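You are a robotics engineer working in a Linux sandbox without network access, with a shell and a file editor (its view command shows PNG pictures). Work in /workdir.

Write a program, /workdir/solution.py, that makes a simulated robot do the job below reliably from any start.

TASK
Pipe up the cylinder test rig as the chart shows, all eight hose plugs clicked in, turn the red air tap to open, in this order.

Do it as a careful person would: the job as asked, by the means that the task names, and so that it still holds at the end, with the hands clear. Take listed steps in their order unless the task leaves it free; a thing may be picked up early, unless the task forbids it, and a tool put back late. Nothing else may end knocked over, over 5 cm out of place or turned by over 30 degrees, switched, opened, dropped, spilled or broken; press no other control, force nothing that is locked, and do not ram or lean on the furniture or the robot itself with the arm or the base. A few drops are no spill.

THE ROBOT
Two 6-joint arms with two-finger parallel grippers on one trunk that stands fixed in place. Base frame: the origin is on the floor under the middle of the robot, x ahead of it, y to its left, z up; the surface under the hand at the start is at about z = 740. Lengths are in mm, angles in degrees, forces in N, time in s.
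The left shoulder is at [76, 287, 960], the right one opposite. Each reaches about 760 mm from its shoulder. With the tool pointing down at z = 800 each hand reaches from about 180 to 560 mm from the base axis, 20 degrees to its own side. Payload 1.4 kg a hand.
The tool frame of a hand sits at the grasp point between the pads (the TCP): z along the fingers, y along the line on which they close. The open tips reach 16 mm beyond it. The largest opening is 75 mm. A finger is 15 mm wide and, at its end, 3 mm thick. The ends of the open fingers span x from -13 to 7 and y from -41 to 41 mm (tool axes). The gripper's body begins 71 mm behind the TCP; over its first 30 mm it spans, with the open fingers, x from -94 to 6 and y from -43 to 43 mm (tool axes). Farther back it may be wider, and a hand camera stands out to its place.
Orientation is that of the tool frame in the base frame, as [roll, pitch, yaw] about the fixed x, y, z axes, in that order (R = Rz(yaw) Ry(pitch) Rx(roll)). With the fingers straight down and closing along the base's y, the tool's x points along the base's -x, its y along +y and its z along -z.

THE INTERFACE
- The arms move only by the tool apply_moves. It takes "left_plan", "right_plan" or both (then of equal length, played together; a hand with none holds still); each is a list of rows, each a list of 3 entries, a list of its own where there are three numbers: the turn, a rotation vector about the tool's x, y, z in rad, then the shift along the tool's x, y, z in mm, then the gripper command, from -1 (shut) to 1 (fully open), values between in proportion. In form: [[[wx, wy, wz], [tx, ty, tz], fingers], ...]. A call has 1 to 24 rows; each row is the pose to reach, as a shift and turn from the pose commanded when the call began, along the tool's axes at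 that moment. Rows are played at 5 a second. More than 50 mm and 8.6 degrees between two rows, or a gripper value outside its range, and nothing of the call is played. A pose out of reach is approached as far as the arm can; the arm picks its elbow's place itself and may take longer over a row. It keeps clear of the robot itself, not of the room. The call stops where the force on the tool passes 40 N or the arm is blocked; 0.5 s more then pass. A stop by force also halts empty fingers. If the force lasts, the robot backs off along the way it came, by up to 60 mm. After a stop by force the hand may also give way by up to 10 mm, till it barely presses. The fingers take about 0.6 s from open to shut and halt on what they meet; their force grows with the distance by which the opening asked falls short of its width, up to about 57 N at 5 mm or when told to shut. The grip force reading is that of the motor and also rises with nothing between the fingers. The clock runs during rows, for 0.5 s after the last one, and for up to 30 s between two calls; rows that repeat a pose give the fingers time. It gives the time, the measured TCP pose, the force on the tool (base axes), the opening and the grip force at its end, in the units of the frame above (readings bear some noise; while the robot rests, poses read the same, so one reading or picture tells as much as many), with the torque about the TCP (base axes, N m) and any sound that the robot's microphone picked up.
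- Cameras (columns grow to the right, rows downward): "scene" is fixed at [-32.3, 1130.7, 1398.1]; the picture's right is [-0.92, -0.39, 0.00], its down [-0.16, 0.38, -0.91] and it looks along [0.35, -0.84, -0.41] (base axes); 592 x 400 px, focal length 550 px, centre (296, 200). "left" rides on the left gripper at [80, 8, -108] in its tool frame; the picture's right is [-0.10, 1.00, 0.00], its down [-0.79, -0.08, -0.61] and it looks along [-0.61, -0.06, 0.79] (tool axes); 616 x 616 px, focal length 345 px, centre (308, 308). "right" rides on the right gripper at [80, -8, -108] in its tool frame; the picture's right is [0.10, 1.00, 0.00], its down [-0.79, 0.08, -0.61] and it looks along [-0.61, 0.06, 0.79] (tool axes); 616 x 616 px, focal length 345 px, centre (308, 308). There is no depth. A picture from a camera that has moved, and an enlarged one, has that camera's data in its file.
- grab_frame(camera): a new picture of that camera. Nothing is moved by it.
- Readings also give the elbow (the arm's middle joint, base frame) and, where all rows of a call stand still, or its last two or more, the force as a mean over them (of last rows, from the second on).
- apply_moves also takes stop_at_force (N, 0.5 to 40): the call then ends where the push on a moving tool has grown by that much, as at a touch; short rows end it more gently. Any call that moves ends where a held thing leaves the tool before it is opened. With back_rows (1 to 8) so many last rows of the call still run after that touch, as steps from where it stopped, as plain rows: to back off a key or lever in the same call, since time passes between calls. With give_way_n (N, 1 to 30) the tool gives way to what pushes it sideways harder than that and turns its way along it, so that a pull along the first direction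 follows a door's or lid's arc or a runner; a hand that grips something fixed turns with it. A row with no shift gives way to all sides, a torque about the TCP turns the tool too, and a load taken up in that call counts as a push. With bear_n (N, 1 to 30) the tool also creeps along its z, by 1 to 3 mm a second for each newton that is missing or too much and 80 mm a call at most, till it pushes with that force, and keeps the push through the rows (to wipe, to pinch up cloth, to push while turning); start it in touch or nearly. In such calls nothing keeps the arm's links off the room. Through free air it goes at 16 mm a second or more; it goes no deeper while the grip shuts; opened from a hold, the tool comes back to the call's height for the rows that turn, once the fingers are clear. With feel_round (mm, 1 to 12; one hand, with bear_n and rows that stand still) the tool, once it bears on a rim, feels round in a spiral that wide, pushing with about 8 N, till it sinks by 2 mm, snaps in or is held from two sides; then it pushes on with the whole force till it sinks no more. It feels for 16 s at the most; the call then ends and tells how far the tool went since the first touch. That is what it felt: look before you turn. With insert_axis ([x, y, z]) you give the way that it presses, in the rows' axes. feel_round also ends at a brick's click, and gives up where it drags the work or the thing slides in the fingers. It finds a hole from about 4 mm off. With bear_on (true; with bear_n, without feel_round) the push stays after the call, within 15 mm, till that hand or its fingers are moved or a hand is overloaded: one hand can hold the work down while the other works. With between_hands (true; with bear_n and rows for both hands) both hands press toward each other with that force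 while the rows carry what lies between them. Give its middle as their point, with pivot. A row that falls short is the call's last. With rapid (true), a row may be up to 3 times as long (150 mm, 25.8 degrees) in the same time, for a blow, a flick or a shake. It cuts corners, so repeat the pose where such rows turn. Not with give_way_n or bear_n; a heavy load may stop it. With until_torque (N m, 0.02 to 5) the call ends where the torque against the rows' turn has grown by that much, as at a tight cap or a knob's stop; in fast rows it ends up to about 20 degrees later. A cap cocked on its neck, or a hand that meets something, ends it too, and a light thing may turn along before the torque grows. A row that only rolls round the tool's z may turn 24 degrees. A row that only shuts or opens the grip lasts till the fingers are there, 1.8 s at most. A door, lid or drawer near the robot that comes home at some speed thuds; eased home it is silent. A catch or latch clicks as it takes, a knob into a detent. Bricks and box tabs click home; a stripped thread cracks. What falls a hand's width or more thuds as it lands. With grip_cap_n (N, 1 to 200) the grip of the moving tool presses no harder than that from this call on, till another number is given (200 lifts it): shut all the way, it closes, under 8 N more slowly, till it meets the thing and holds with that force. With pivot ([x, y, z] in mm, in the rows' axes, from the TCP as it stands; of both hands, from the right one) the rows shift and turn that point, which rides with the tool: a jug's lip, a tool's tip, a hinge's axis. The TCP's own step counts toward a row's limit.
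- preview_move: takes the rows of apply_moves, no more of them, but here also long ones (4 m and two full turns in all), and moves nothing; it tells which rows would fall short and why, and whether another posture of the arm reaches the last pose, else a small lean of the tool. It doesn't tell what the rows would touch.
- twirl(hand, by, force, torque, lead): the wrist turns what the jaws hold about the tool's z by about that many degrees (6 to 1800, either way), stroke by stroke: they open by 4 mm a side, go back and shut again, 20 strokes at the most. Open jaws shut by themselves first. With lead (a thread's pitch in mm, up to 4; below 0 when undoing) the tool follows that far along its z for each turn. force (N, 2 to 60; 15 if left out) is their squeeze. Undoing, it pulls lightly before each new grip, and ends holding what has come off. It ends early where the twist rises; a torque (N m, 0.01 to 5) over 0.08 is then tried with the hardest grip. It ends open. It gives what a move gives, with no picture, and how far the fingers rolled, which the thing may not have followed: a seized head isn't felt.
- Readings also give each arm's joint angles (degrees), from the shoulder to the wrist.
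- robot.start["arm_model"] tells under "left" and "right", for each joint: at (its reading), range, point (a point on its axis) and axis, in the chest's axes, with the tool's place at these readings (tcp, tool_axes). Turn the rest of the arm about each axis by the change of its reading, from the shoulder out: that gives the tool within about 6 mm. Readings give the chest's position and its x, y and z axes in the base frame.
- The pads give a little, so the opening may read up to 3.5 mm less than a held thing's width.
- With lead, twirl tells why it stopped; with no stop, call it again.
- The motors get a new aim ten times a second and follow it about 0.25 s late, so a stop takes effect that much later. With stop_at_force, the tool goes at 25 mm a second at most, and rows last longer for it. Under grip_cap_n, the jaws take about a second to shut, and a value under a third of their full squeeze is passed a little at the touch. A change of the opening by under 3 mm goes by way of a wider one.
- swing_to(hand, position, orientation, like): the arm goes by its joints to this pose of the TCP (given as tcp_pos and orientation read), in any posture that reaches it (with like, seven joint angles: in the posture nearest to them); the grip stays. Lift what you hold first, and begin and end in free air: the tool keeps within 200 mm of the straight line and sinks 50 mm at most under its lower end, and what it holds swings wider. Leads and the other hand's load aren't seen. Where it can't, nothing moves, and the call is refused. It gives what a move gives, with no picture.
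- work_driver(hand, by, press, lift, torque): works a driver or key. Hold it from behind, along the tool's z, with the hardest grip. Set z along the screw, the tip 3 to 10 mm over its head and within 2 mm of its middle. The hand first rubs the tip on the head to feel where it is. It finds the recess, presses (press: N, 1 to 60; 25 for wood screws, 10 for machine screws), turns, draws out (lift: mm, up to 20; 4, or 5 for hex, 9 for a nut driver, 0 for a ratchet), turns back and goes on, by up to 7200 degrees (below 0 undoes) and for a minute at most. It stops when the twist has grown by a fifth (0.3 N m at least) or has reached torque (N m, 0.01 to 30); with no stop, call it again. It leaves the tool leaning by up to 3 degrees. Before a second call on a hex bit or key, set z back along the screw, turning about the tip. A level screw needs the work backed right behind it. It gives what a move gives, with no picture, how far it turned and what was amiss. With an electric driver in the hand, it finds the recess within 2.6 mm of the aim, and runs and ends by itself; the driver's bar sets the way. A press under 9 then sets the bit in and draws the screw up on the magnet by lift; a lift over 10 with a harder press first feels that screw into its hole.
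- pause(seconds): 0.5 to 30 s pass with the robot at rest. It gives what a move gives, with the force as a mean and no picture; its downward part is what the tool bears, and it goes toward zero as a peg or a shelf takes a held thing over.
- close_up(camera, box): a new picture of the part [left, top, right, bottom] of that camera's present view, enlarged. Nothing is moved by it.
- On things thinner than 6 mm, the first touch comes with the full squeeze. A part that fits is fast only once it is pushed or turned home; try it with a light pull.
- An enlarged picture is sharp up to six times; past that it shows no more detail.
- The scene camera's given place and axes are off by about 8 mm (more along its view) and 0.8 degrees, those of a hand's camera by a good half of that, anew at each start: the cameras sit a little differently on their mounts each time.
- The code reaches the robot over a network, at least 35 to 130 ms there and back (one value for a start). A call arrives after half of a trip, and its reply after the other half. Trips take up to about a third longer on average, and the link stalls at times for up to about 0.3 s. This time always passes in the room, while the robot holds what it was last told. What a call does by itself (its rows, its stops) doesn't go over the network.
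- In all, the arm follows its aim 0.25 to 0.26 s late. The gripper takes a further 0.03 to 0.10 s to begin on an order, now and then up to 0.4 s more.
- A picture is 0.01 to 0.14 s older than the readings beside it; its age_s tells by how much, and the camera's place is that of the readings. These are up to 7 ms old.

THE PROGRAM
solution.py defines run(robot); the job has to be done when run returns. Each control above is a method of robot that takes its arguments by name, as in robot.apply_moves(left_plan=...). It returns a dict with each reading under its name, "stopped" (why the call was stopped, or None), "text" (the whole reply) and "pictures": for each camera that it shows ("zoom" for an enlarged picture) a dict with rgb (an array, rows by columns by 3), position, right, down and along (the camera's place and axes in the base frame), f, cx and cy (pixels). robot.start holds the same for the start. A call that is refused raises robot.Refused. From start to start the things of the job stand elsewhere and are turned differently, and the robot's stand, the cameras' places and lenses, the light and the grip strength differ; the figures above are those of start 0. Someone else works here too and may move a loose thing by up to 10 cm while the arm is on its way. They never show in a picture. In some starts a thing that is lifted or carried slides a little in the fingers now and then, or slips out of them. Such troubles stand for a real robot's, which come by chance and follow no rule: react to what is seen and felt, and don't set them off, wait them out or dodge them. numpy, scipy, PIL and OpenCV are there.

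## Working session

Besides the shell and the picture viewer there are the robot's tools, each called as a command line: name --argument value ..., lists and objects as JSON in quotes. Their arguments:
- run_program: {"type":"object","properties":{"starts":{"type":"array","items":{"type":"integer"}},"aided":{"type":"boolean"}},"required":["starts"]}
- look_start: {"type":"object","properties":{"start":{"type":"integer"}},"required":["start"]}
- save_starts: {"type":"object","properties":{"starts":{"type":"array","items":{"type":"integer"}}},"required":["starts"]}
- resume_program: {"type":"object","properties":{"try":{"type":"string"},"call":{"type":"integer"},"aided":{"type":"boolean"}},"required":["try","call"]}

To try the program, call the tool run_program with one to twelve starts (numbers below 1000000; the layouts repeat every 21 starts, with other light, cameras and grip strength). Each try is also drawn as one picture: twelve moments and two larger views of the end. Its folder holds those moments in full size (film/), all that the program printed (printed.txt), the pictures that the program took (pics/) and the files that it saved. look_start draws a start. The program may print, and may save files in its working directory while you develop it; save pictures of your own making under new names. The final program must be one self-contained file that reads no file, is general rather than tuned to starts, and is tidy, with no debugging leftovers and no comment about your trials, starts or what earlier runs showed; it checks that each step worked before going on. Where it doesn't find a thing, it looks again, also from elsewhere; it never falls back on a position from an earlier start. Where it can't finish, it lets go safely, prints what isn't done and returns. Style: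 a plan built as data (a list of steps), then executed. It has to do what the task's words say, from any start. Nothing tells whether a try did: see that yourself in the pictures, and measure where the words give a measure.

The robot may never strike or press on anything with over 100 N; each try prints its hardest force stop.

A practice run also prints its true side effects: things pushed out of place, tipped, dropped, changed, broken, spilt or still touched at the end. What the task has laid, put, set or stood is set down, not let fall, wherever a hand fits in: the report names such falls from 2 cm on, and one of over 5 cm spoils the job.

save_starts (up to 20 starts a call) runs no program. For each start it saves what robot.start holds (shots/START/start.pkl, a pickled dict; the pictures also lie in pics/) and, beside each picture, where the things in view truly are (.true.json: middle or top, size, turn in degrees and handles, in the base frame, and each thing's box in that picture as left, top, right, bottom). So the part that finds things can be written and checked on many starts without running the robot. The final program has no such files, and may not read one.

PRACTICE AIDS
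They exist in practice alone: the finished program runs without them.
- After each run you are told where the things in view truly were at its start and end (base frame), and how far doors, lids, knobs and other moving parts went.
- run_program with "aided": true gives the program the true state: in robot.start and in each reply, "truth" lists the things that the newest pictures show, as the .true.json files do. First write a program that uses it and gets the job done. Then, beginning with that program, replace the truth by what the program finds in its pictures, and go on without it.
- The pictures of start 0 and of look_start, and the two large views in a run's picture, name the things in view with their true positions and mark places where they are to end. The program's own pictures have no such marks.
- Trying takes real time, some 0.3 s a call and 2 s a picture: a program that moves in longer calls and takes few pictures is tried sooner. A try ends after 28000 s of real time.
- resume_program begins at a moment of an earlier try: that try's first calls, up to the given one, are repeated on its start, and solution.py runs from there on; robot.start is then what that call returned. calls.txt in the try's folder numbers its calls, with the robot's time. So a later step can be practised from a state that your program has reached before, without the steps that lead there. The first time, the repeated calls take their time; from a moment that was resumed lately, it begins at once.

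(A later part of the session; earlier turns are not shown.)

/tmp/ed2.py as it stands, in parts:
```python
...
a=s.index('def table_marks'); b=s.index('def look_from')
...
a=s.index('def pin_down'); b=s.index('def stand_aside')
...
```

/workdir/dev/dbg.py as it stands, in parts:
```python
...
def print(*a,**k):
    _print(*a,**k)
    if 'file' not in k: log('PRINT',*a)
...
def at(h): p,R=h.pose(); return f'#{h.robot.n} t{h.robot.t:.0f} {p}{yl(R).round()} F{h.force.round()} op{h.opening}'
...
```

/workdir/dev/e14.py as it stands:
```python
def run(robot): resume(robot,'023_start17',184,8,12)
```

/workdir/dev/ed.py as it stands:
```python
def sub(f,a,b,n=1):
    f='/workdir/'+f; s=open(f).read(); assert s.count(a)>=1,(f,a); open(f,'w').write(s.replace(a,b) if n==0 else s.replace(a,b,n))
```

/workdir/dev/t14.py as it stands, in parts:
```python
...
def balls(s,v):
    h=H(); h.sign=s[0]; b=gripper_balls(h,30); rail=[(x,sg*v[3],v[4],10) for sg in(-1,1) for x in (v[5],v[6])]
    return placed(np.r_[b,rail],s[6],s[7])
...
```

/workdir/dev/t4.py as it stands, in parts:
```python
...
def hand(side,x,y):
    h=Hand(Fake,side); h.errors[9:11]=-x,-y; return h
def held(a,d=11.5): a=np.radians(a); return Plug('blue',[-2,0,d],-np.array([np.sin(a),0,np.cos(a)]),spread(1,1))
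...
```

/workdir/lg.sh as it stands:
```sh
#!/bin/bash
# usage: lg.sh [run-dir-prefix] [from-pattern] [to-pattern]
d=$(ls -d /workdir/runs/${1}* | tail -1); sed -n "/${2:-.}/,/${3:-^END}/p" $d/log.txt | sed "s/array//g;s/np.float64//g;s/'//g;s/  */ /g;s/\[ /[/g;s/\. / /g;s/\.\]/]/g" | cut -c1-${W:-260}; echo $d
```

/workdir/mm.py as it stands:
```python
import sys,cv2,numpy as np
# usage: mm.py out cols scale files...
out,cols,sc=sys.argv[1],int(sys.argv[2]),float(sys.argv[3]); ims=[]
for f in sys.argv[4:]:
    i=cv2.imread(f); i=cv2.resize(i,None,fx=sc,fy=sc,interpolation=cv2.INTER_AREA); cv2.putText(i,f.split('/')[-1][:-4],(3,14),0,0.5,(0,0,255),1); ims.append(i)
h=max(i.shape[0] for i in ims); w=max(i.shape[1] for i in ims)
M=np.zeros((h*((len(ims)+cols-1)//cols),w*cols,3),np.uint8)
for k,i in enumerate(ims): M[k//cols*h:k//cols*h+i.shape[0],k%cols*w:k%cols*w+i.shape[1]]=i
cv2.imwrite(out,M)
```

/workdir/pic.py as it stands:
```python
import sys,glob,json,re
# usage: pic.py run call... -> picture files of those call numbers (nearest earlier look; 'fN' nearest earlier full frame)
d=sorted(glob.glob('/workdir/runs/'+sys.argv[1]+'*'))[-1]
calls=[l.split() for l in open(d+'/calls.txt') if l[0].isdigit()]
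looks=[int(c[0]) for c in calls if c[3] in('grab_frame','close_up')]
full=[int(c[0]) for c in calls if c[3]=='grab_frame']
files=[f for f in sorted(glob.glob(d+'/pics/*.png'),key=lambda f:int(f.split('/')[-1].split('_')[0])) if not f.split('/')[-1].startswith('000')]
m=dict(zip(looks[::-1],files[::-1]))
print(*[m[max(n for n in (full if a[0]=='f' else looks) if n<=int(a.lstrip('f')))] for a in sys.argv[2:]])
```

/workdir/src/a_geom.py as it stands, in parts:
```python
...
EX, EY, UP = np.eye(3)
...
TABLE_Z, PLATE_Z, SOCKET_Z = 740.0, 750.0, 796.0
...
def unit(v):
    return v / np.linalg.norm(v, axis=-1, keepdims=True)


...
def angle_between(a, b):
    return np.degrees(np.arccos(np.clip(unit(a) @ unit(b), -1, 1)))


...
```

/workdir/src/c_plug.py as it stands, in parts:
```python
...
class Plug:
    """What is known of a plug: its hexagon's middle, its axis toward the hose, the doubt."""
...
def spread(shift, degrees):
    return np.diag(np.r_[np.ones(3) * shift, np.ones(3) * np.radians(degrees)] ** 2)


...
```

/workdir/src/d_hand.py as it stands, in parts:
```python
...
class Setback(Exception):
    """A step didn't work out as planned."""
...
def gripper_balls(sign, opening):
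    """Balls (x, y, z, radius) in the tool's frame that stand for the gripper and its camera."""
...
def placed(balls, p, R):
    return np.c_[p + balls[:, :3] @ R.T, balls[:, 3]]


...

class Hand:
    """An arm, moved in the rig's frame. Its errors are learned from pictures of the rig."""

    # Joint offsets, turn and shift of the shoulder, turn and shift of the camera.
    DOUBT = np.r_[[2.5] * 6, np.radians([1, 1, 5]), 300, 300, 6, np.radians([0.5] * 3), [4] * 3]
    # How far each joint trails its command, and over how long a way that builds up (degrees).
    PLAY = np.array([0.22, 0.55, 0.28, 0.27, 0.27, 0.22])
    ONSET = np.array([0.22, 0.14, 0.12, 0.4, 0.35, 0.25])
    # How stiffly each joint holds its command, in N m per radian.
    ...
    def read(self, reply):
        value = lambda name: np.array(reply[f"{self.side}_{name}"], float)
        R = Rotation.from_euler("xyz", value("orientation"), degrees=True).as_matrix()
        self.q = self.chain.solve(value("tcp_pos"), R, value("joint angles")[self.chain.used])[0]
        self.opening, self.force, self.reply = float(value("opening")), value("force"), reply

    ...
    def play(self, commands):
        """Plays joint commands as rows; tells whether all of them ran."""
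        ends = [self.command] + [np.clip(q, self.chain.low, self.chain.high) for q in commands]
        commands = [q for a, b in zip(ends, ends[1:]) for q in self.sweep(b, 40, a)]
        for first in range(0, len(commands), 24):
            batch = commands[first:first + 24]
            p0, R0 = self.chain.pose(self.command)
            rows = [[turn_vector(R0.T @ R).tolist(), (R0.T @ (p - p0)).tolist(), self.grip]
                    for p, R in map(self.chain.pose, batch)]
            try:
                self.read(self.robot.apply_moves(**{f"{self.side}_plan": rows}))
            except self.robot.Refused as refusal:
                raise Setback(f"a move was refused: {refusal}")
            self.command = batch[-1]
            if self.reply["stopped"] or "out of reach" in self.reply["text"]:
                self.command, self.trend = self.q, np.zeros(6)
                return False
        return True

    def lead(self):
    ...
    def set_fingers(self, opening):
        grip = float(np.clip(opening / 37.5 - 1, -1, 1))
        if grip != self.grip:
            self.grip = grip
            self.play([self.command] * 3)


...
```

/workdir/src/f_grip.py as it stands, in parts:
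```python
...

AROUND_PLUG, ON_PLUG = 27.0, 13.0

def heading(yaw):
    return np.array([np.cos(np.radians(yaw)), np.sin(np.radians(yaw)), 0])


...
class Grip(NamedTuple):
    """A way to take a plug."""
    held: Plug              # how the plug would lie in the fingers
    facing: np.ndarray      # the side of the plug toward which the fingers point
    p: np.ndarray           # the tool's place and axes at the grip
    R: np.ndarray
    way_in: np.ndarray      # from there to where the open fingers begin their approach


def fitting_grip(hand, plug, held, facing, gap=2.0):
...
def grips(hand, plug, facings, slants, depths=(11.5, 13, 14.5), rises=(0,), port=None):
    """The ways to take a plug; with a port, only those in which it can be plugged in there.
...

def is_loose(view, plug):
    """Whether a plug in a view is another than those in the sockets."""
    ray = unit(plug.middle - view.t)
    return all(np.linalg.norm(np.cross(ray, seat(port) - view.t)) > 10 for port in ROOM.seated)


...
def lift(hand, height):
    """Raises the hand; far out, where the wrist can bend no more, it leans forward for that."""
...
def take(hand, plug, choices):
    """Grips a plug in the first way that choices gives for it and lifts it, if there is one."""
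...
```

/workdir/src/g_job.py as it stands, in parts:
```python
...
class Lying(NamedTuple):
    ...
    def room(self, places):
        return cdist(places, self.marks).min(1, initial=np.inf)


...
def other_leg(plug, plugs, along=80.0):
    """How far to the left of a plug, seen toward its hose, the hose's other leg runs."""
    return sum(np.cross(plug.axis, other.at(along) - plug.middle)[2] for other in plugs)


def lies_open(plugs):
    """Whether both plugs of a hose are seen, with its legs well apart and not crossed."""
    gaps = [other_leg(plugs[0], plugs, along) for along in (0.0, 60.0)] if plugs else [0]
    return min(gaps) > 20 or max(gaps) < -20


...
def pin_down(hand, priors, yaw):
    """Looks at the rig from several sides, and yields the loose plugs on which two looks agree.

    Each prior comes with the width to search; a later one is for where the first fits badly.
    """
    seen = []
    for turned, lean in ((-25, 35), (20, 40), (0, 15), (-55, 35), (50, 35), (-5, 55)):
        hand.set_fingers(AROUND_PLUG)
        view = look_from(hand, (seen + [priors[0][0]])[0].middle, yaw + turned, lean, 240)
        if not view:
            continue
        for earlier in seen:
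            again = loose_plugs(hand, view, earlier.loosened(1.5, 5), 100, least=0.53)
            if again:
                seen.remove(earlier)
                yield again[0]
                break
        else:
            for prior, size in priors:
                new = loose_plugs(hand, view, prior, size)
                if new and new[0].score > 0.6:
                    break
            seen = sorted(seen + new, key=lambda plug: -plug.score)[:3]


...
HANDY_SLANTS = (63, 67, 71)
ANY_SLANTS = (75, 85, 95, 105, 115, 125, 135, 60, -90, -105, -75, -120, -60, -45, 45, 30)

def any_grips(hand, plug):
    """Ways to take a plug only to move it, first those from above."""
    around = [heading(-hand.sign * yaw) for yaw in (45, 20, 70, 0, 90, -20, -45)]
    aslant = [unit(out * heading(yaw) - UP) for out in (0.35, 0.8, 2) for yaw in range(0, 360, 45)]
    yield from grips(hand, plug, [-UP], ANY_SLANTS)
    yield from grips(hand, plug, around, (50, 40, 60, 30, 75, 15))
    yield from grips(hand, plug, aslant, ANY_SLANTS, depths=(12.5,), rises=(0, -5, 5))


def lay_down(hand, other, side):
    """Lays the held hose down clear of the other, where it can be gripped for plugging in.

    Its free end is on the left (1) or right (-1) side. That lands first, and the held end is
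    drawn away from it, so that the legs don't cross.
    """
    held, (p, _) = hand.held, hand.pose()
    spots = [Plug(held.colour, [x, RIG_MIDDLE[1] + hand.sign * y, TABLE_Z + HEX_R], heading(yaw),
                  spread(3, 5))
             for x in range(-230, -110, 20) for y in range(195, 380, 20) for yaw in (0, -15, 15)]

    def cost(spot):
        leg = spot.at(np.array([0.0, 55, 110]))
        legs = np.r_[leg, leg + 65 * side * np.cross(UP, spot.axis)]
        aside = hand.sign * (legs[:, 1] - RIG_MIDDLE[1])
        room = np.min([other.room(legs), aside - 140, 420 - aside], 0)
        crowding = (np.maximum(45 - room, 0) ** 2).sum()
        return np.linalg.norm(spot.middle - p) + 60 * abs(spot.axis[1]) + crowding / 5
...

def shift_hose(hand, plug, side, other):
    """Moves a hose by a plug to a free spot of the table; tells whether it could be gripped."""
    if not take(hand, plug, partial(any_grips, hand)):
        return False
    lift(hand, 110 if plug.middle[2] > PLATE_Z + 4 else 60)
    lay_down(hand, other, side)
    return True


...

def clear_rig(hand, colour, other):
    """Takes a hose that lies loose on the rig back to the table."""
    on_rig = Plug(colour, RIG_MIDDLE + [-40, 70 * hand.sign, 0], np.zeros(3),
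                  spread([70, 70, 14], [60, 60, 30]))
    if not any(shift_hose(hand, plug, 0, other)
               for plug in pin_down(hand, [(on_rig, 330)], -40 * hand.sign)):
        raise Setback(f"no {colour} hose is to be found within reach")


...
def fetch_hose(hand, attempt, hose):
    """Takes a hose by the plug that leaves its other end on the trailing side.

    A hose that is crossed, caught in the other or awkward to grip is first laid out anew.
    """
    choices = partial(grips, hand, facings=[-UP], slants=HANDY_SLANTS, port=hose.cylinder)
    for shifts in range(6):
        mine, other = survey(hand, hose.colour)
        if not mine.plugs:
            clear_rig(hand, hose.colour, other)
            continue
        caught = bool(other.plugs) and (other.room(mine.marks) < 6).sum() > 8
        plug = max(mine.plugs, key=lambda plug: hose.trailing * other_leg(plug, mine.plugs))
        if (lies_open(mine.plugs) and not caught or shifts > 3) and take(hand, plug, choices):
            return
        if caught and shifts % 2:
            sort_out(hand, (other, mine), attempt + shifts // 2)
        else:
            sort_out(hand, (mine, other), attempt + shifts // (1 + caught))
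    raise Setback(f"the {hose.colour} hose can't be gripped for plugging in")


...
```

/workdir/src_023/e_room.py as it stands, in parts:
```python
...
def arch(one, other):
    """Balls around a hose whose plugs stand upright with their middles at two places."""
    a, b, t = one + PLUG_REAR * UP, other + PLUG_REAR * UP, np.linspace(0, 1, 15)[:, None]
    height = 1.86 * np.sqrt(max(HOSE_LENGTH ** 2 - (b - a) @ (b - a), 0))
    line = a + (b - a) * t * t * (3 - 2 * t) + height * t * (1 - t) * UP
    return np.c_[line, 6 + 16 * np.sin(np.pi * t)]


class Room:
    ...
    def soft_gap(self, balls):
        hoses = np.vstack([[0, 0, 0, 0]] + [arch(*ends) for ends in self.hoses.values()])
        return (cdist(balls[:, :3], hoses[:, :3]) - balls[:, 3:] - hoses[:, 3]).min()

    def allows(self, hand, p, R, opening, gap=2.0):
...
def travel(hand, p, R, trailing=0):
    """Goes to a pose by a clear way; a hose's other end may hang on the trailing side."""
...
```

```bash
cd /workdir && W=330 ./lg.sh 026 | grep -v -E 'heldfit|^ travel|heard' | head -80; grep -n grab_frame runs/026_start17/calls.txt | awk '{print $1}' | cut -d: -f2 | tail -32 | tr '\n' ' '
```

```text
STEP yellow hose into D right #185 t273
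 survey #189 open False touch 136 [[-232.6 -51.2 749.3] az-24 t86 s0.80 d[-0.6 -1.2 1.3] Ty-114t87, [-217.4 -37.1 748.2] az-60 t93 s0.75 d[-3.4 -2.1 -0.8] Ty-152t97] other [([-228., -191]), ([-141., -237])]
 loose #193 agree 91 [[-232.8 -51.1 749.2] az-25 t87 s0.81 d[-0.8 -1.1 1.2] Ty-114t87, [-215.4 -36.3 749.5] az-60 t97 s0.75 d[-1.4 -1.3 0.5] Ty-152t97]
PRINT yellow hose into D: the fingers dont get round the yellow plug
 released #200 t297 [-216.7 -58.8 837.7][-25 -12 1] F[2 1 -2] op27.3
 survey #205 open False touch 140 [[-232.2 -50.3 749.5] az-25 t86 s0.76 d[-1.2 -0.3 1.5] Ty-113t86, [-216.5 -35.9 748.1] az-61 t91 s0.74 d[-2.5 -1.9 0.1] Ty-153t95] other [([-231., -193]), ([-139., -237])]
 loose #209 agree 59 [[-230.7 -50.2 748.7] az-25 t86 s0.85 d[0.3 -0.2 0.7] Ty-113t86, [-213.1 -34.5 748.6] az-61 t95 s0.78 d[0.9 -0.5 0.6] Ty-153t95]
 took #215 t322 [-214.2 -43 784.7][-61 -20 -1] F[1 1 -2] op14.4 [-2.3 -0 12.4] a74.8 b0.0
 released #223 t337 [-194.1 -264.4 835 ][-0 -16 0] F[-1 -0 -2] op26.5
 laid
 survey #228 open False touch 69 [[-215.5 -260.2 748.1] az3 t88 s0.79 d[-2.5 -0.2 1.1] Ty-88t90, [-206.7 -281.8 748.6] az34 t86 s0.66 d[-2.7 0.2 -0.4] Ty-50t82] other [([-182., -286]), ([-160., -285])]
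 loose #232 agree 53 [[-186.1 -291.1 750.2] az34 t83 s0.80 d[-2.1 -3.1 1.2] Ty-59t83, [-160.9 -293.4 748.7] az70 t84 s0.54 d[-0.9 -3.4 -1.3] Ty-18t102]
 settle [2.3 -0.3 -0.3] [-2.2 -1.1 -3.3] [2.3 0.4 0.9] [1.7 0.4 1.7] [-2.5 0.1 -0.2]
PRINT yellow hose into D: the fingers dont get round the blue plug
 released #243 t367 [-174.6 -275.9 841.5][33 -8 -4] F[0 -1 -1] op26.5
 survey #248 open False touch 84 [[-211.6 -260.9 747.8] az5 t89 s0.77 d[0.4 0.1 0.8] Ty-86t90, [-203.7 -281.2 748.4] az38 t82 s0.62 d[1.3 -0.2 -0.6] Ty-49t82] other [([-159., -284]), ([-179., -282])]
 loose #252 agree 0 [[-214.6 -263.4 748.7] az4 t90 s0.82 d[-2.6 -2.4 1.7] Ty-86t90]
PRINT yellow hose into D: the fingers dont get round the yellow plug
 released #259 t392 [-193.3 -261.1 840.3][4 -15 -0] F[-1 -0 -1] op27.7
 survey #264 open False touch 103 [[-213.4 -258.8 747.7] az3 t89 s0.74 d[0.6 1.2 0.7] Ty-88t90, [-209.2 -281 748.6] az35 t86 s0.67 d[-2.2 -1 -0.4] Ty-49t82] other [([-177., -281]), ([-160., -284])]
 loose #268 agree 64 [[-208.8 -282.7 749.6] az37 t82 s0.81 d[-1.8 -2.7 0.6] Ty-49t82, [-215.3 -262.2 748.3] az2 t90 s0.77 d[-1.3 -2.2 1.3] Ty-88t90]
PRINT yellow hose into D: the fingers dont get round the yellow plug
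 survey #279 open False touch 116 [[-216.3 -259.1 748.1] az4 t89 s0.76 d[-2.3 0.9 1.1] Ty-87t89, [-209.5 -280.6 748.2] az35 t86 s0.70 d[-2.5 0.4 -0.8] Ty-48t82] other [([-160., -283]), ([-178., -281])]
 loose #283 agree 25 [[-214.8 -261.2 747.7] az2 t89 s0.79 d[-0.8 -1.2 0.7] Ty-87t89, [-208.3 -281.7 749.2] az38 t82 s0.74 d[-1.3 -0.7 0.2] Ty-48t82]
PRINT yellow hose into D: the fingers dont get round the yellow plug
 released #290 t443 [-208 -261.2 840.9][2 -4 -0] F[-1 1 -2] op26.9
 survey #295 open False touch 107 [[-213 -258.8 747.7] az3 t89 s0.79 d[1 1.2 0.7] Ty-88t90, [-210.7 -281 748.5] az34 t86 s0.64 d[-1.7 -0 -0.5] Ty-50t83] other [([-159., -284]), ([-175., -278])]
 loose #299 agree 62 [[-209.9 -282.8 749.7] az37 t83 s0.80 d[-0.9 -1.8 0.7] Ty-50t83, [-214.8 -261.4 748.3] az2 t90 s0.75 d[-0.8 -1.4 1.3] Ty-88t90]
PRINT yellow hose into D: the fingers dont get round the yellow plug
 released #307 t470 [-209.7 -285.2 838.4][37 1 -0] F[-2 1 -3] op26.5
END 307 470.5
/workdir/runs/026_start17
106 108 111 124 140 143 158 178 180 182 184 187 189 192 203 205 208 226 228 231 246 248 251 262 264 267 277 279 282 293 295 298 
```

```bash
cd /workdir && python3 mm.py view/a.png 3 0.8 $(python3 pic.py 026_start17 f192 f208 f226 f228 f231 f251 f267 f282 f298)
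```

```text
(no output)
```

View /workdir/view/a.png

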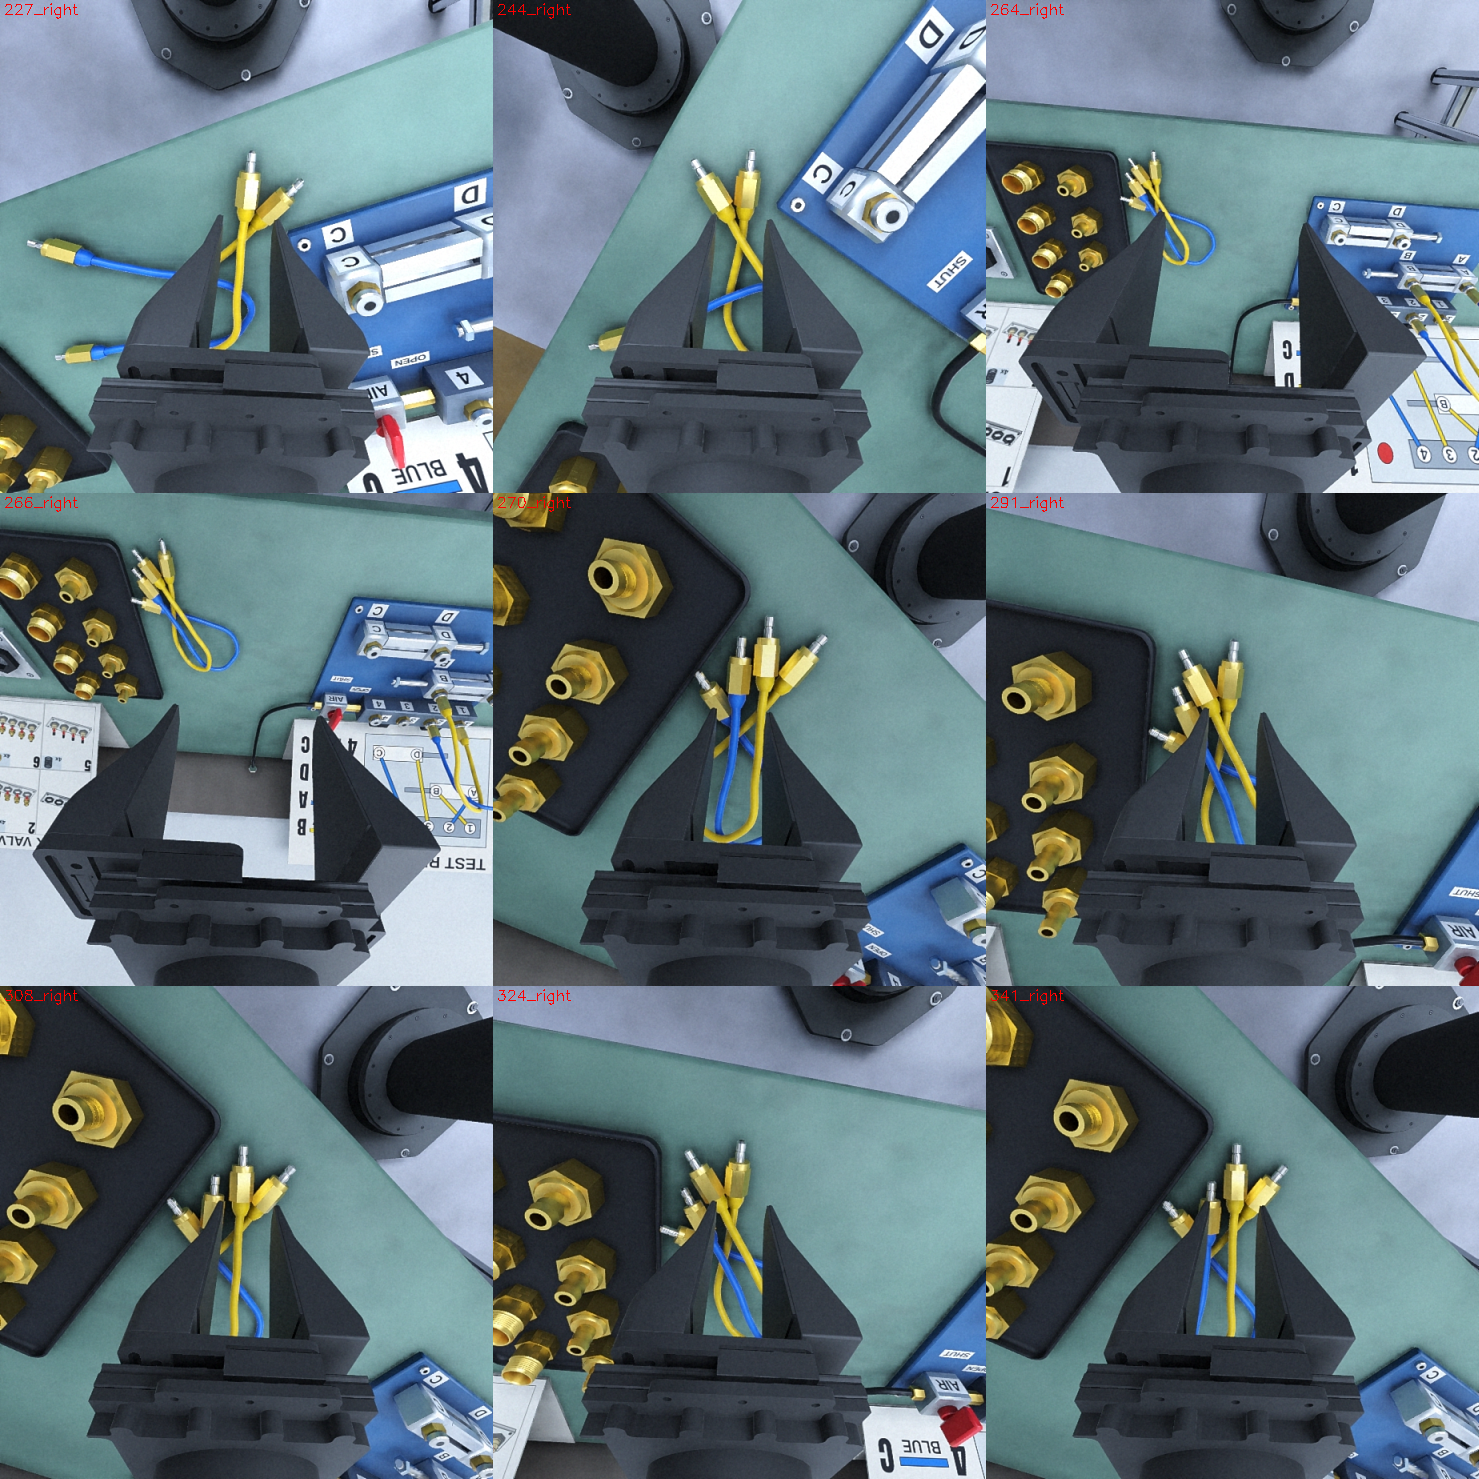

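```bash
cd /workdir && python3 - <<'E'
import cv2,subprocess
f=subprocess.check_output('python3 pic.py 023_start17 f188',shell=True).decode().split()[0]
i=cv2.imread(f)[20:230,190:500]; cv2.imwrite('view/a.png',cv2.resize(i,None,fx=4,fy=4,interpolation=cv2.INTER_CUBIC))
E
```

```text
(no output)
```

View /workdir/view/a.png

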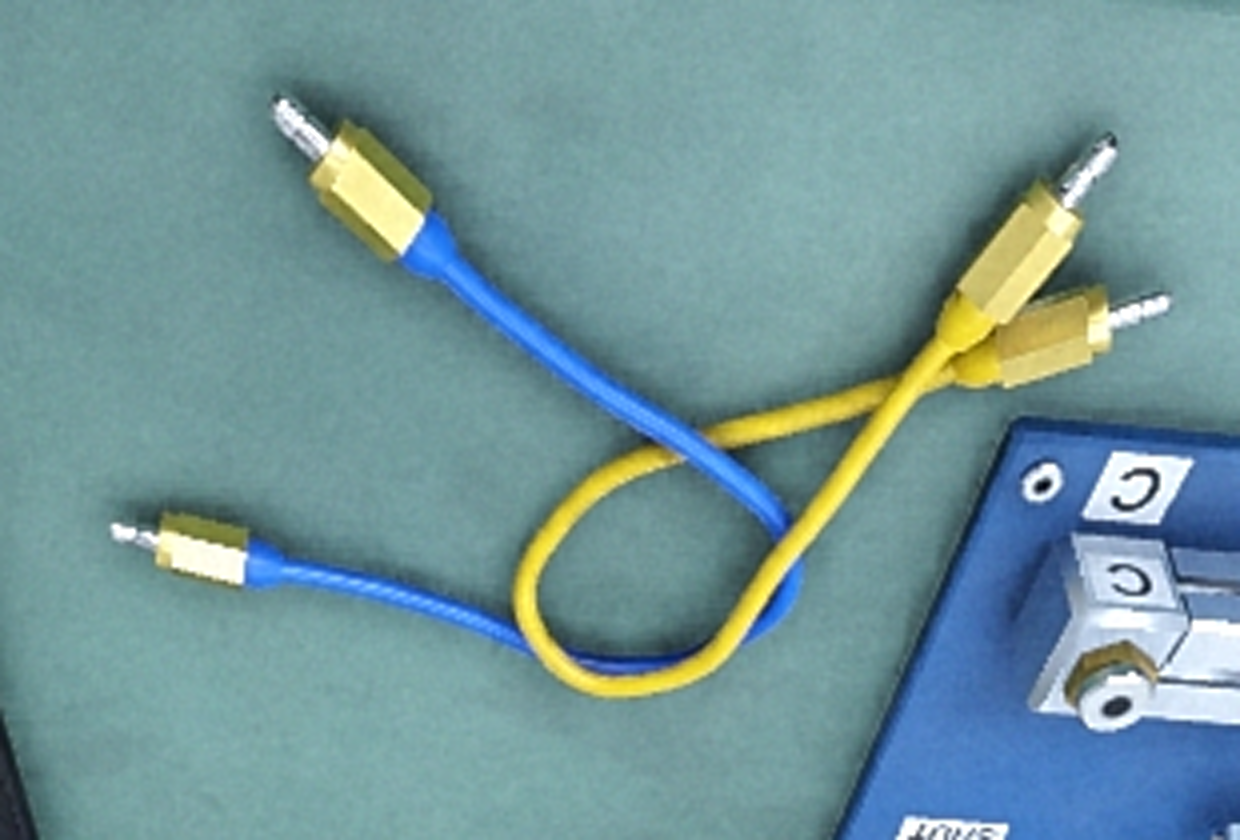

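```bash
cd /workdir && cat > /tmp/ed6.py <<'E'
exec(open('/workdir/dev/ed.py').read())
f='src/f_grip.py'
sub(f,'AROUND_PLUG, ON_PLUG = 27.0, 13.0','AROUND_PLUG, CLOSE_TO_PLUG, ON_PLUG = 27.0, 20.5, 13.0')
sub(f,'''    way_in: np.ndarray      # from there to where the open fingers begin their approach
''','''    way_in: np.ndarray      # from there to where the open fingers begin their approach
    opening: float = AROUND_PLUG
''')
sub(f,'''def is_loose(view, plug):''','''def between_neighbours(hand, plug, ways, plugs):
    """Those of the grips on a plug whose fingers, opened wide or little, miss the other plugs."""
    others = [np.c_[other.at(np.array([-22.0, -9, -3, 3, 13])), [3, 7.5, 7.5, 7.5, 6]]
              for other in plugs if np.linalg.norm(other.middle - plug.middle) > 10]
    others = np.vstack([[0, 0, 0, 0]] + others)
    for grip, opening in ((grip, opening) for grip in ways
                          for opening in (AROUND_PLUG, CLOSE_TO_PLUG)):
        if ball_gap(placed(gripper_balls(hand.sign, opening), grip.p, grip.R), others) > 1.5:
            yield grip._replace(opening=opening)


def is_loose(view, plug):''')
sub(f,'''    hand.set_fingers(AROUND_PLUG)
    travel(hand, planned.p''','''    hand.set_fingers(planned.opening)
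    travel(hand, planned.p''')
sub(f,'''            return False
        travel(hand, grip.p''','''            return False
        hand.set_fingers(grip.opening)
        travel(hand, grip.p''')
sub('src/d_hand.py','''class Hand:''','''def ball_gap(balls, others):
    return (cdist(balls[:, :3], others[:, :3]) - balls[:, 3:] - others[:, 3]).min()


class Hand:''')
sub('src/e_room.py','''        hoses = np.vstack([[0, 0, 0, 0]] + [arch(*ends) for ends in self.hoses.values()])
        return (cdist(balls[:, :3], hoses[:, :3]) - balls[:, 3:] - hoses[:, 3]).min()
''','''        hoses = [arch(*ends) for ends in self.hoses.values()]
        return ball_gap(balls, np.vstack([[0, 0, 0, 0]] + hoses))
''')
f='src/g_job.py'
s=open('/workdir/'+f).read()
a=s.index('def any_grips'); b=s.index('def lay_down')
s=s[:a]+'''def handy_grips(hand, port, plugs, plug):
    """Ways to take one of the plugs on the table so that it can be plugged in."""
    ways = grips(hand, plug, [-UP], HANDY_SLANTS, port=port)
    return between_neighbours(hand, plug, ways, plugs)


def any_grips(hand, plugs, plug):
    """Ways to take a plug only to move it: first from above and clear of other plugs."""
    around = [heading(-hand.sign * yaw) for yaw in (45, 20, 70, 0, 90, -20, -45)]
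    aslant = [unit(out * heading(yaw) - UP) for out in (0.35, 0.8, 2) for yaw in range(0, 360, 45)]
    from_above = partial(grips, hand, plug, [-UP], ANY_SLANTS, rises=(0, -4, -7))
    yield from between_neighbours(hand, plug, from_above(), plugs)
    yield from (grip._replace(opening=CLOSE_TO_PLUG) for grip in from_above())
    yield from grips(hand, plug, around, (50, 40, 60, 30, 75, 15))
    yield from grips(hand, plug, aslant, ANY_SLANTS, depths=(12.5,), rises=(0, -5, 5))


'''+s[b:]
a=s.index('def shift_hose'); b=s.index('def clear_rig')
s=s[:a]+'''def shift_hose(hand, plug, mine, other):
    """Moves a hose by a plug to a free spot of the table; tells whether it could be gripped."""
    if not take(hand, plug, partial(any_grips, hand, mine.plugs + other.plugs)):
        return False
    lift(hand, 110 if plug.middle[2] > PLATE_Z + 4 else 60)
    lay_down(hand, other, np.sign(other_leg(plug, mine.plugs)))
    return True


def sort_out(hand, hoses, count):
    """Shifts the first of two hoses, or else the other; an odd count tries its other plug first.

    The better plug is that with more room, but of crossed legs that whose hose points higher.
    """
    for mine, other in (hoses, hoses[::-1]):
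        plugs = sorted(mine.plugs, key=lambda plug: (
            other.room([plug.middle])[0] if lies_open(mine.plugs) else plug.axis[2]))
        if any(shift_hose(hand, plug, mine, other) for plug in (plugs if count % 2 else plugs[::-1])):
            return
    raise Setback("the hose lies out of reach")


'''+s[b:]
open('/workdir/'+f,'w').write(s)
sub(f,'def clear_rig(hand, colour, other):','def clear_rig(hand, colour, mine, other):')
sub(f,'shift_hose(hand, plug, 0, other)','shift_hose(hand, plug, mine, other)')
sub(f,'clear_rig(hand, hose.colour, other)','clear_rig(hand, hose.colour, mine, other)')
sub(f,'''    choices = partial(grips, hand, facings=[-UP], slants=HANDY_SLANTS, port=hose.cylinder)
''','')
sub(f,'''        if (lies_open(mine.plugs) and''','''        choices = partial(handy_grips, hand, hose.cylinder, mine.plugs + other.plugs)
        if (lies_open(mine.plugs) and''')
sub(f,'take(hand, plug, partial(any_grips, hand)):','take(hand, plug, partial(any_grips, hand, [])):')
sub(f,'range(195, 380, 20)','range(195, 360, 20)')
sub(f,'attempt + shifts // 2)','attempt // 2 + shifts // 2)')
sub(f,'attempt + shifts // (1 + caught))','attempt // 2 + shifts // (1 + caught))')
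E
python3 /tmp/ed6.py; ./mk.sh dev/e14.py; cat > dev/t24.py <<'E'
exec(open('/workdir/dev/t4.py').read().split("if __name__")[0])
def ax(az,t): return heading(az)*np.sin(np.radians(t))+UP*np.cos(np.radians(t))
def mk(c,az,t): return Plug('blue',np.array(c)+4.5*ax(az,t),ax(az,t),spread(1,1))
h=hand('right',569,-5)
for P in ([mk((-232,-50,748),-24,87),mk((-214,-35,749),-62,97)],[mk((-213,-260,747),2,90),mk((-208,-280,748),41,82),mk((-178,-280,750),30,83),mk((-159,-288,749),74,102)]):
  for p in P:
    g=next(any_grips(h,P,p)); print(g.held.middle,angle_between(g.held.axis,-UP).round(),g.opening,next(between_neighbours(h,p,[g],P),None) is not None,next(handy_grips(h,'D',P,p),None) is not None)
E
python3 dev/t24.py
```

```text
[-8.97  0.   15.11] 95.0 20.5 True False
[-8.76  0.   16.31] 105.0 20.5 True False
[-2.  0. 13.] 75.0 20.5 False False
[-8.97  0.   15.11] 95.0 20.5 True False
[-2.   0.  11.5] 75.0 20.5 False False
[-2.   0.  11.5] 75.0 20.5 False False
```

resume_program --try "023_start17" --call 184 --aided true

```text
start 17: the program ran to its end; ended at 683 s after 219 calls; force stops 0; side effects: none; picture: runs/027_start17/film.png
truly, at the start (base frame, mm): yellow air hose middle [505.0, 412.0, 744.0]; yellow hose plug middle [418.0, 450.0, 748.0], turned 84.0 degrees; yellow hose plug middle [410.0, 396.0, 748.0], turned 83.0 degrees; blue air hose middle [582.0, 397.0, 747.0]; blue hose plug middle [490.0, 414.0, 749.0], turned 95.0 degrees; blue hose plug middle [493.0, 369.0, 748.0], turned 91.0 degrees; yellow air hose middle [410.0, -107.0, 750.0]; yellow hose plug middle [355.0, -40.0, 749.0], turned -152.0 degrees; yellow hose plug middle [337.0, -55.0, 748.0], turned -114.0 degrees; blue air hose middle [422.0, -140.0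, 747.0]; blue hose plug middle [338.0, -200.0, 748.0], turned 143.0 degrees; blue hose plug middle [433.0, -245.0, 748.0], turned 169.0 degrees; red air tap middle [566.0, -5.0, 796.0], turned to 0.0 degrees (shut 0.0, open -90.0); valve bonnet middle [381.0, -372.0, 767.0], turned 90.0 degrees; valve bonnet middle [444.0, -370.0, 767.0], turned 85.0 degrees; valve bonnet middle [504.0, -372.0, 767.0], turned 91.0 degrees
truly, at the end (base frame, mm): yellow air hose middle [539.0, 174.0, 895.0]; yellow hose plug middle [569.0, 220.0, 806.0], turned 26.0 degrees; yellow hose plug middle [494.0, 135.0, 806.0], turned 132.0 degrees; blue air hose middle [540.0, 199.0, 895.0]; blue hose plug middle [494.0, 225.0, 806.0], turned 26.0 degrees; blue hose plug middle [569.0, 170.0, 806.0], turned 111.0 degrees; yellow air hose middle [342.0, -129.0, 748.0]; yellow hose plug middle [333.0, -27.0, 749.0], turned 168.0 degrees; yellow hose plug middle [419.0, -63.0, 748.0], turned 148.0 degrees; blue air hose middle [438.0, -123.0, 749.0]; blue hose plug middle [367.0, -50.0, 750.0], turned 59.0 degrees; blue hose plug middle [338.0, -145.0, 748.0], turned 87.0 degrees; red air tap middle [566.0, -5.0, 796.0], turned to 0.0 degrees (shut 0.0, open -90.0); valve bonnet middle [381.0, -372.0, 767.0], turned 90.0 degrees; valve bonnet middle [444.0, -370.0, 767.0], turned 85.0 degrees; black kit tray middle [474.0, -405.0, 746.0], turned -90.0 degrees
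truly, parts that move: red air tap turns from 0 (shut) to -90 (open) degrees: 0 at the start, 0 to 0 on the way, 0 at the end
yellow hose into D: there is no free spot for the hose
yellow hose into D: there is no free spot for the hose
yellow hose into D: the fingers don't get round the yellow plug
yellow hose into D: the fingers don't get round the yellow plug
yellow hose into D: there is no free spot for the hose
yellow hose into D: there is no free spot for the hose
```

```bash
cd /workdir && W=300 ./lg.sh 027 | grep -v -E 'heldfit|^ travel|heard' | head -80
```

```text
STEP yellow hose into D right #185 t273
 survey #189 open False touch 137 [[-234.6 -52 747.9] az-25 t86 s0.80 d[-2.6 -2 -0.1] Ty-114t87, [-217 -37.2 748 ] az-62 t91 s0.76 d[-3 -2.2 -1 ] Ty-152t97] other [([-229., -191]), ([-140., -237])]
 loose #193 agree 118 [[-231.8 -50.4 748.3] az-25 t86 s0.79 d[0.2 -0.4 0.3] Ty-114t87, [-214.5 -35.5 749.1] az-60 t97 s0.72 d[-0.5 -0.5 0.1] Ty-152t97]
 took #197 t296 [-239 -48.8 791.7][-25 8 -0] F[-1 -0 -2] op12.9 [-9.6 0 15.2] a95.0 b-0.0
 released #205 t310 [-227.2 -204.1 831.4][-0 5 -0] F[-2 -2 -1] op26.9
 laid
 survey #210 open False touch 152 [[-164.9 -152.3 747.8] az-70 t87 s0.80 d[-0.9 -0.3 0.8] Ty-158t90, [-208.6 -199.5 748.3] az-7 t80 s0.79 d[0.4 0.5 -0.7] Ty-96t82] other [([-191., -239]), ([-139., -267])]
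 loose #214 agree 21 [[-195.7 -246.6 749.2] az56 t86 s0.86 d[-2.7 -3.6 1.2] Ty148t86]
 took #220 t337 [-193.6 -243.7 790.5][56 -11 -0] F[0 1 -3] op14.4 [-2.1 0 11.9] a74.9 b-0.0
 released #228 t351 [-209.4 -105.2 825.4][-1 -16 0] F[1 -0 -2] op26.5
 laid
 survey #233 open True touch 35 [[-171.8 -130.4 748.2] az-14 t88 s0.82 d[-1.8 -1.4 0.2] Ty-104t90, [-159.2 -83.4 747.9] az-10 t94 s0.80 d[1.8 -0.4 -1.1] Ty-99t96] other [([-226., -107]), ([-143., -248])]
 loose #237 agree 64 [[-161.7 -84.9 750.9] az-9 t96 s0.83 d[-0.7 -1.9 1.9] Ty-99t96]
 took #245 t381 [-163.4 -84.3 787.9][-10 -21 -0] F[6 1 -3] op12.9 [-8 -0 10.7] a75.0 b0.0
 released #253 t393 [-197.6 -189.6 828.8][-15 -15 -0] F[0 -0 -2] op26.9
 laid
 survey #258 open True touch 22 [[-210.7 -181.5 748.1] az-19 t87 s0.84 d[1.3 0.5 0.1] Ty-109t90, [-227 -216.4 748.3] az-32 t88 s0.82 d[-2 -0.4 0.3] Ty-122t90] other [([-223., -121]), ([-153., -242])]
 loose #262 agree 57 [[-154.9 -248.7 748.5] az54 t89 s0.78 d[-1.9 -2.7 0.5] Ty144t90]
 took #270 t422 [-153.7 -244.3 787.3][54 -15 0] F[-0 1 -1] op12.9 [-1.8 0 10.4] a75.1 b0.0
 released #278 t436 [-212.4 -144.3 826.1][0 -15 -0] F[1 1 -2] op26.9
 laid
 survey #283 open True touch 32 [[-234.8 -36.4 748.7] az-94 t90 s0.78 d[0.2 -0.4 0.7] Ty176t90, [-148.9 -62.8 747.4] az-116 t86 s0.62 d[-2.9 -0.8 -0.6] Ty157t90] other [([-206., -46]), ([-230., -143])]
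 no grip
 loose #287 agree 101 [[-235.3 -37.1 749.5] az-94 t89 s0.78 d[-0.3 -1.1 1.5] Ty176t90]
 took #294 t467 [-236.8 -45.1 788.8][85 -2 1] F[1 2 -1] op12.9 [-1.4 0 13.4] a-90.1 b-0.0
PRINT yellow hose into D: there is no free spot for the hose
 released #300 t477 [-235.4 -42.7 836.2][86 -1 -0] F[0 -1 -2] op26.9
 survey #309 open True touch 82 [[-234.2 -34.4 748.9] az-96 t90 s0.81 d[-0.2 0.6 0.9] Ty173t90, [-145.3 -61.2 748.4] az-118 t90 s0.65 d[-0.3 0.8 0.4] Ty151t90] other [([-204., -46]), ([-228., -143])]
 loose #313 agree 113 [[-234.7 -36.3 749.6] az-97 t89 s0.76 d[-0.7 -1.3 1.6] Ty173t90]
 took #319 t522 [-235.5 -43.8 787 ][83 -2 0] F[1 0 -2] op12.9 [-0.8 0 11.8] a-89.9 b-0.0
PRINT yellow hose into D: there is no free spot for the hose
 released #325 t532 [-233.8 -40.1 831.4][83 -1 -0] F[2 2 -1] op26.9
 survey #330 open True touch 32 [[-236.1 -35.7 748.6] az-96 t91 s0.72 d[-2.1 -1.7 0.6] Ty172t91, [-147.4 -60.8 748.7] az-117 t90 s0.64 d[-0.4 0.2 0.7] Ty152t90] other [([-227., -143]), ([-200., -48])]
 loose #334 agree 26 [[-147.2 -61.9 749.7] az-118 t89 s0.71 d[-0.2 -0.9 1.7] Ty152t90]
PRINT yellow hose into D: the fingers dont get round the yellow plug
 released #341 t560 [-148.1 -67.9 844 ][62 -2 -0] F[-0 0 -1] op26.9
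 survey #350 open True touch 69 [[-233.9 -33.9 749.4] az-97 t91 s0.77 d[0.1 0.1 1.4] Ty172t90, [-146.2 -62 748.7] az-118 t91 s0.64 d[-0.2 -0 0.7] Ty150t90] other [([-227., -141]), ([-199., -48])]
 loose #354 agree 57 [[-144.8 -65 748.7] az-120 t90 s0.68 d[1.2 -3 0.7] Ty150t90]
PRINT yellow hose into D: the fingers dont get round the yellow plug
 released #362 t600 [-154.5 -86.8 840.2][60 14 -0] F[1 1 -2] op26.9
 survey #367 open True touch 29 [[-233.2 -34.3 748.5] az-98 t89 s0.79 d[0.8 -0.3 0.5] Ty172t90, [-145.6 -62.6 748.4] az-119 t90 s0.64 d[-0.6 0.4 0.4] Ty150t90] other [([-226., -140]), ([-201., -48])]
 loose #371 agree 114 [[-234.3 -35.9 750 ] az-98 t89 s0.80 d[-0.3 -1.9 2 ] Ty172t90]
 took #377 t632 [-234.8 -41.8 791.6][82 -2 0] F[-0 -1 -2] op12.9 [-2.2 0 11.3] a-90.1 b0.0
PRINT yellow hose into D: there is no free spot for the hose
 # 379 apply_moves STOP: stopped in row 1 (right hand): the held thing left the tool; the commanded pose is now the measured one {}
 released #382 t640 [-233.4 -39.4 919.4][82 -2 0] F[-0 -0 -3] op26.9
 survey #387 open True touch 36 [[-233.7 -22.5 748.9] az-100 t92 s0.80 d[-1.7 -1.5 -0.1] Ty169t94, [-149.8 -62.8 748.8] az-119 t93 s0.66 d[-1.8 -1.8 0.8] Ty152t90] other [([-226., -141]), ([-198., -45])]
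 loose #391 agree 148 [[-232.8 -22.3 750.2] az-100 t93 s0.84 d[-0.8 -1.3 1.2] Ty169t94]
 took #397 t672 [-232.1 -30.8 789.2][80 3 0] F[-1 1 -2] op12.9 [-2.5 -0 11.8] a-90.2 b0.0
PRINT yellow hose into D: there is no free spot for the hose
 released #403 t683 [-236.1 -32.7 832.8][80 3 0] F[-1 1 -2] op26.9
END 403 682.6
/workdir/runs/027_start17
```

```bash
cd /workdir && cat > crop.py <<'E'
import sys,cv2,subprocess,numpy as np
# usage: crop.py run cols x0 y0 x1 y1 scale calls...
run,cols=sys.argv[1],int(sys.argv[2]); x0,y0,x1,y1=map(int,sys.argv[3:7]); sc=float(sys.argv[7])
fs=subprocess.check_output(['python3','pic.py',run]+sys.argv[8:]).decode().split(); ims=[]
for f,n in zip(fs,sys.argv[8:]):
    i=cv2.resize(cv2.imread(f)[y0:y1,x0:x1],None,fx=sc,fy=sc,interpolation=cv2.INTER_CUBIC); cv2.putText(i,n,(3,14),0,.5,(0,0,255),1); ims.append(i)
while len(ims)%cols: ims.append(0*ims[0])
cv2.imwrite('view/a.png',np.vstack([np.hstack(ims[k:k+cols]) for k in range(0,len(ims),cols)]))
E
python3 crop.py 027 3 140 20 500 280 1.35 f189 f210 f233 f258 f283 f387
```

```text
(no output)
```

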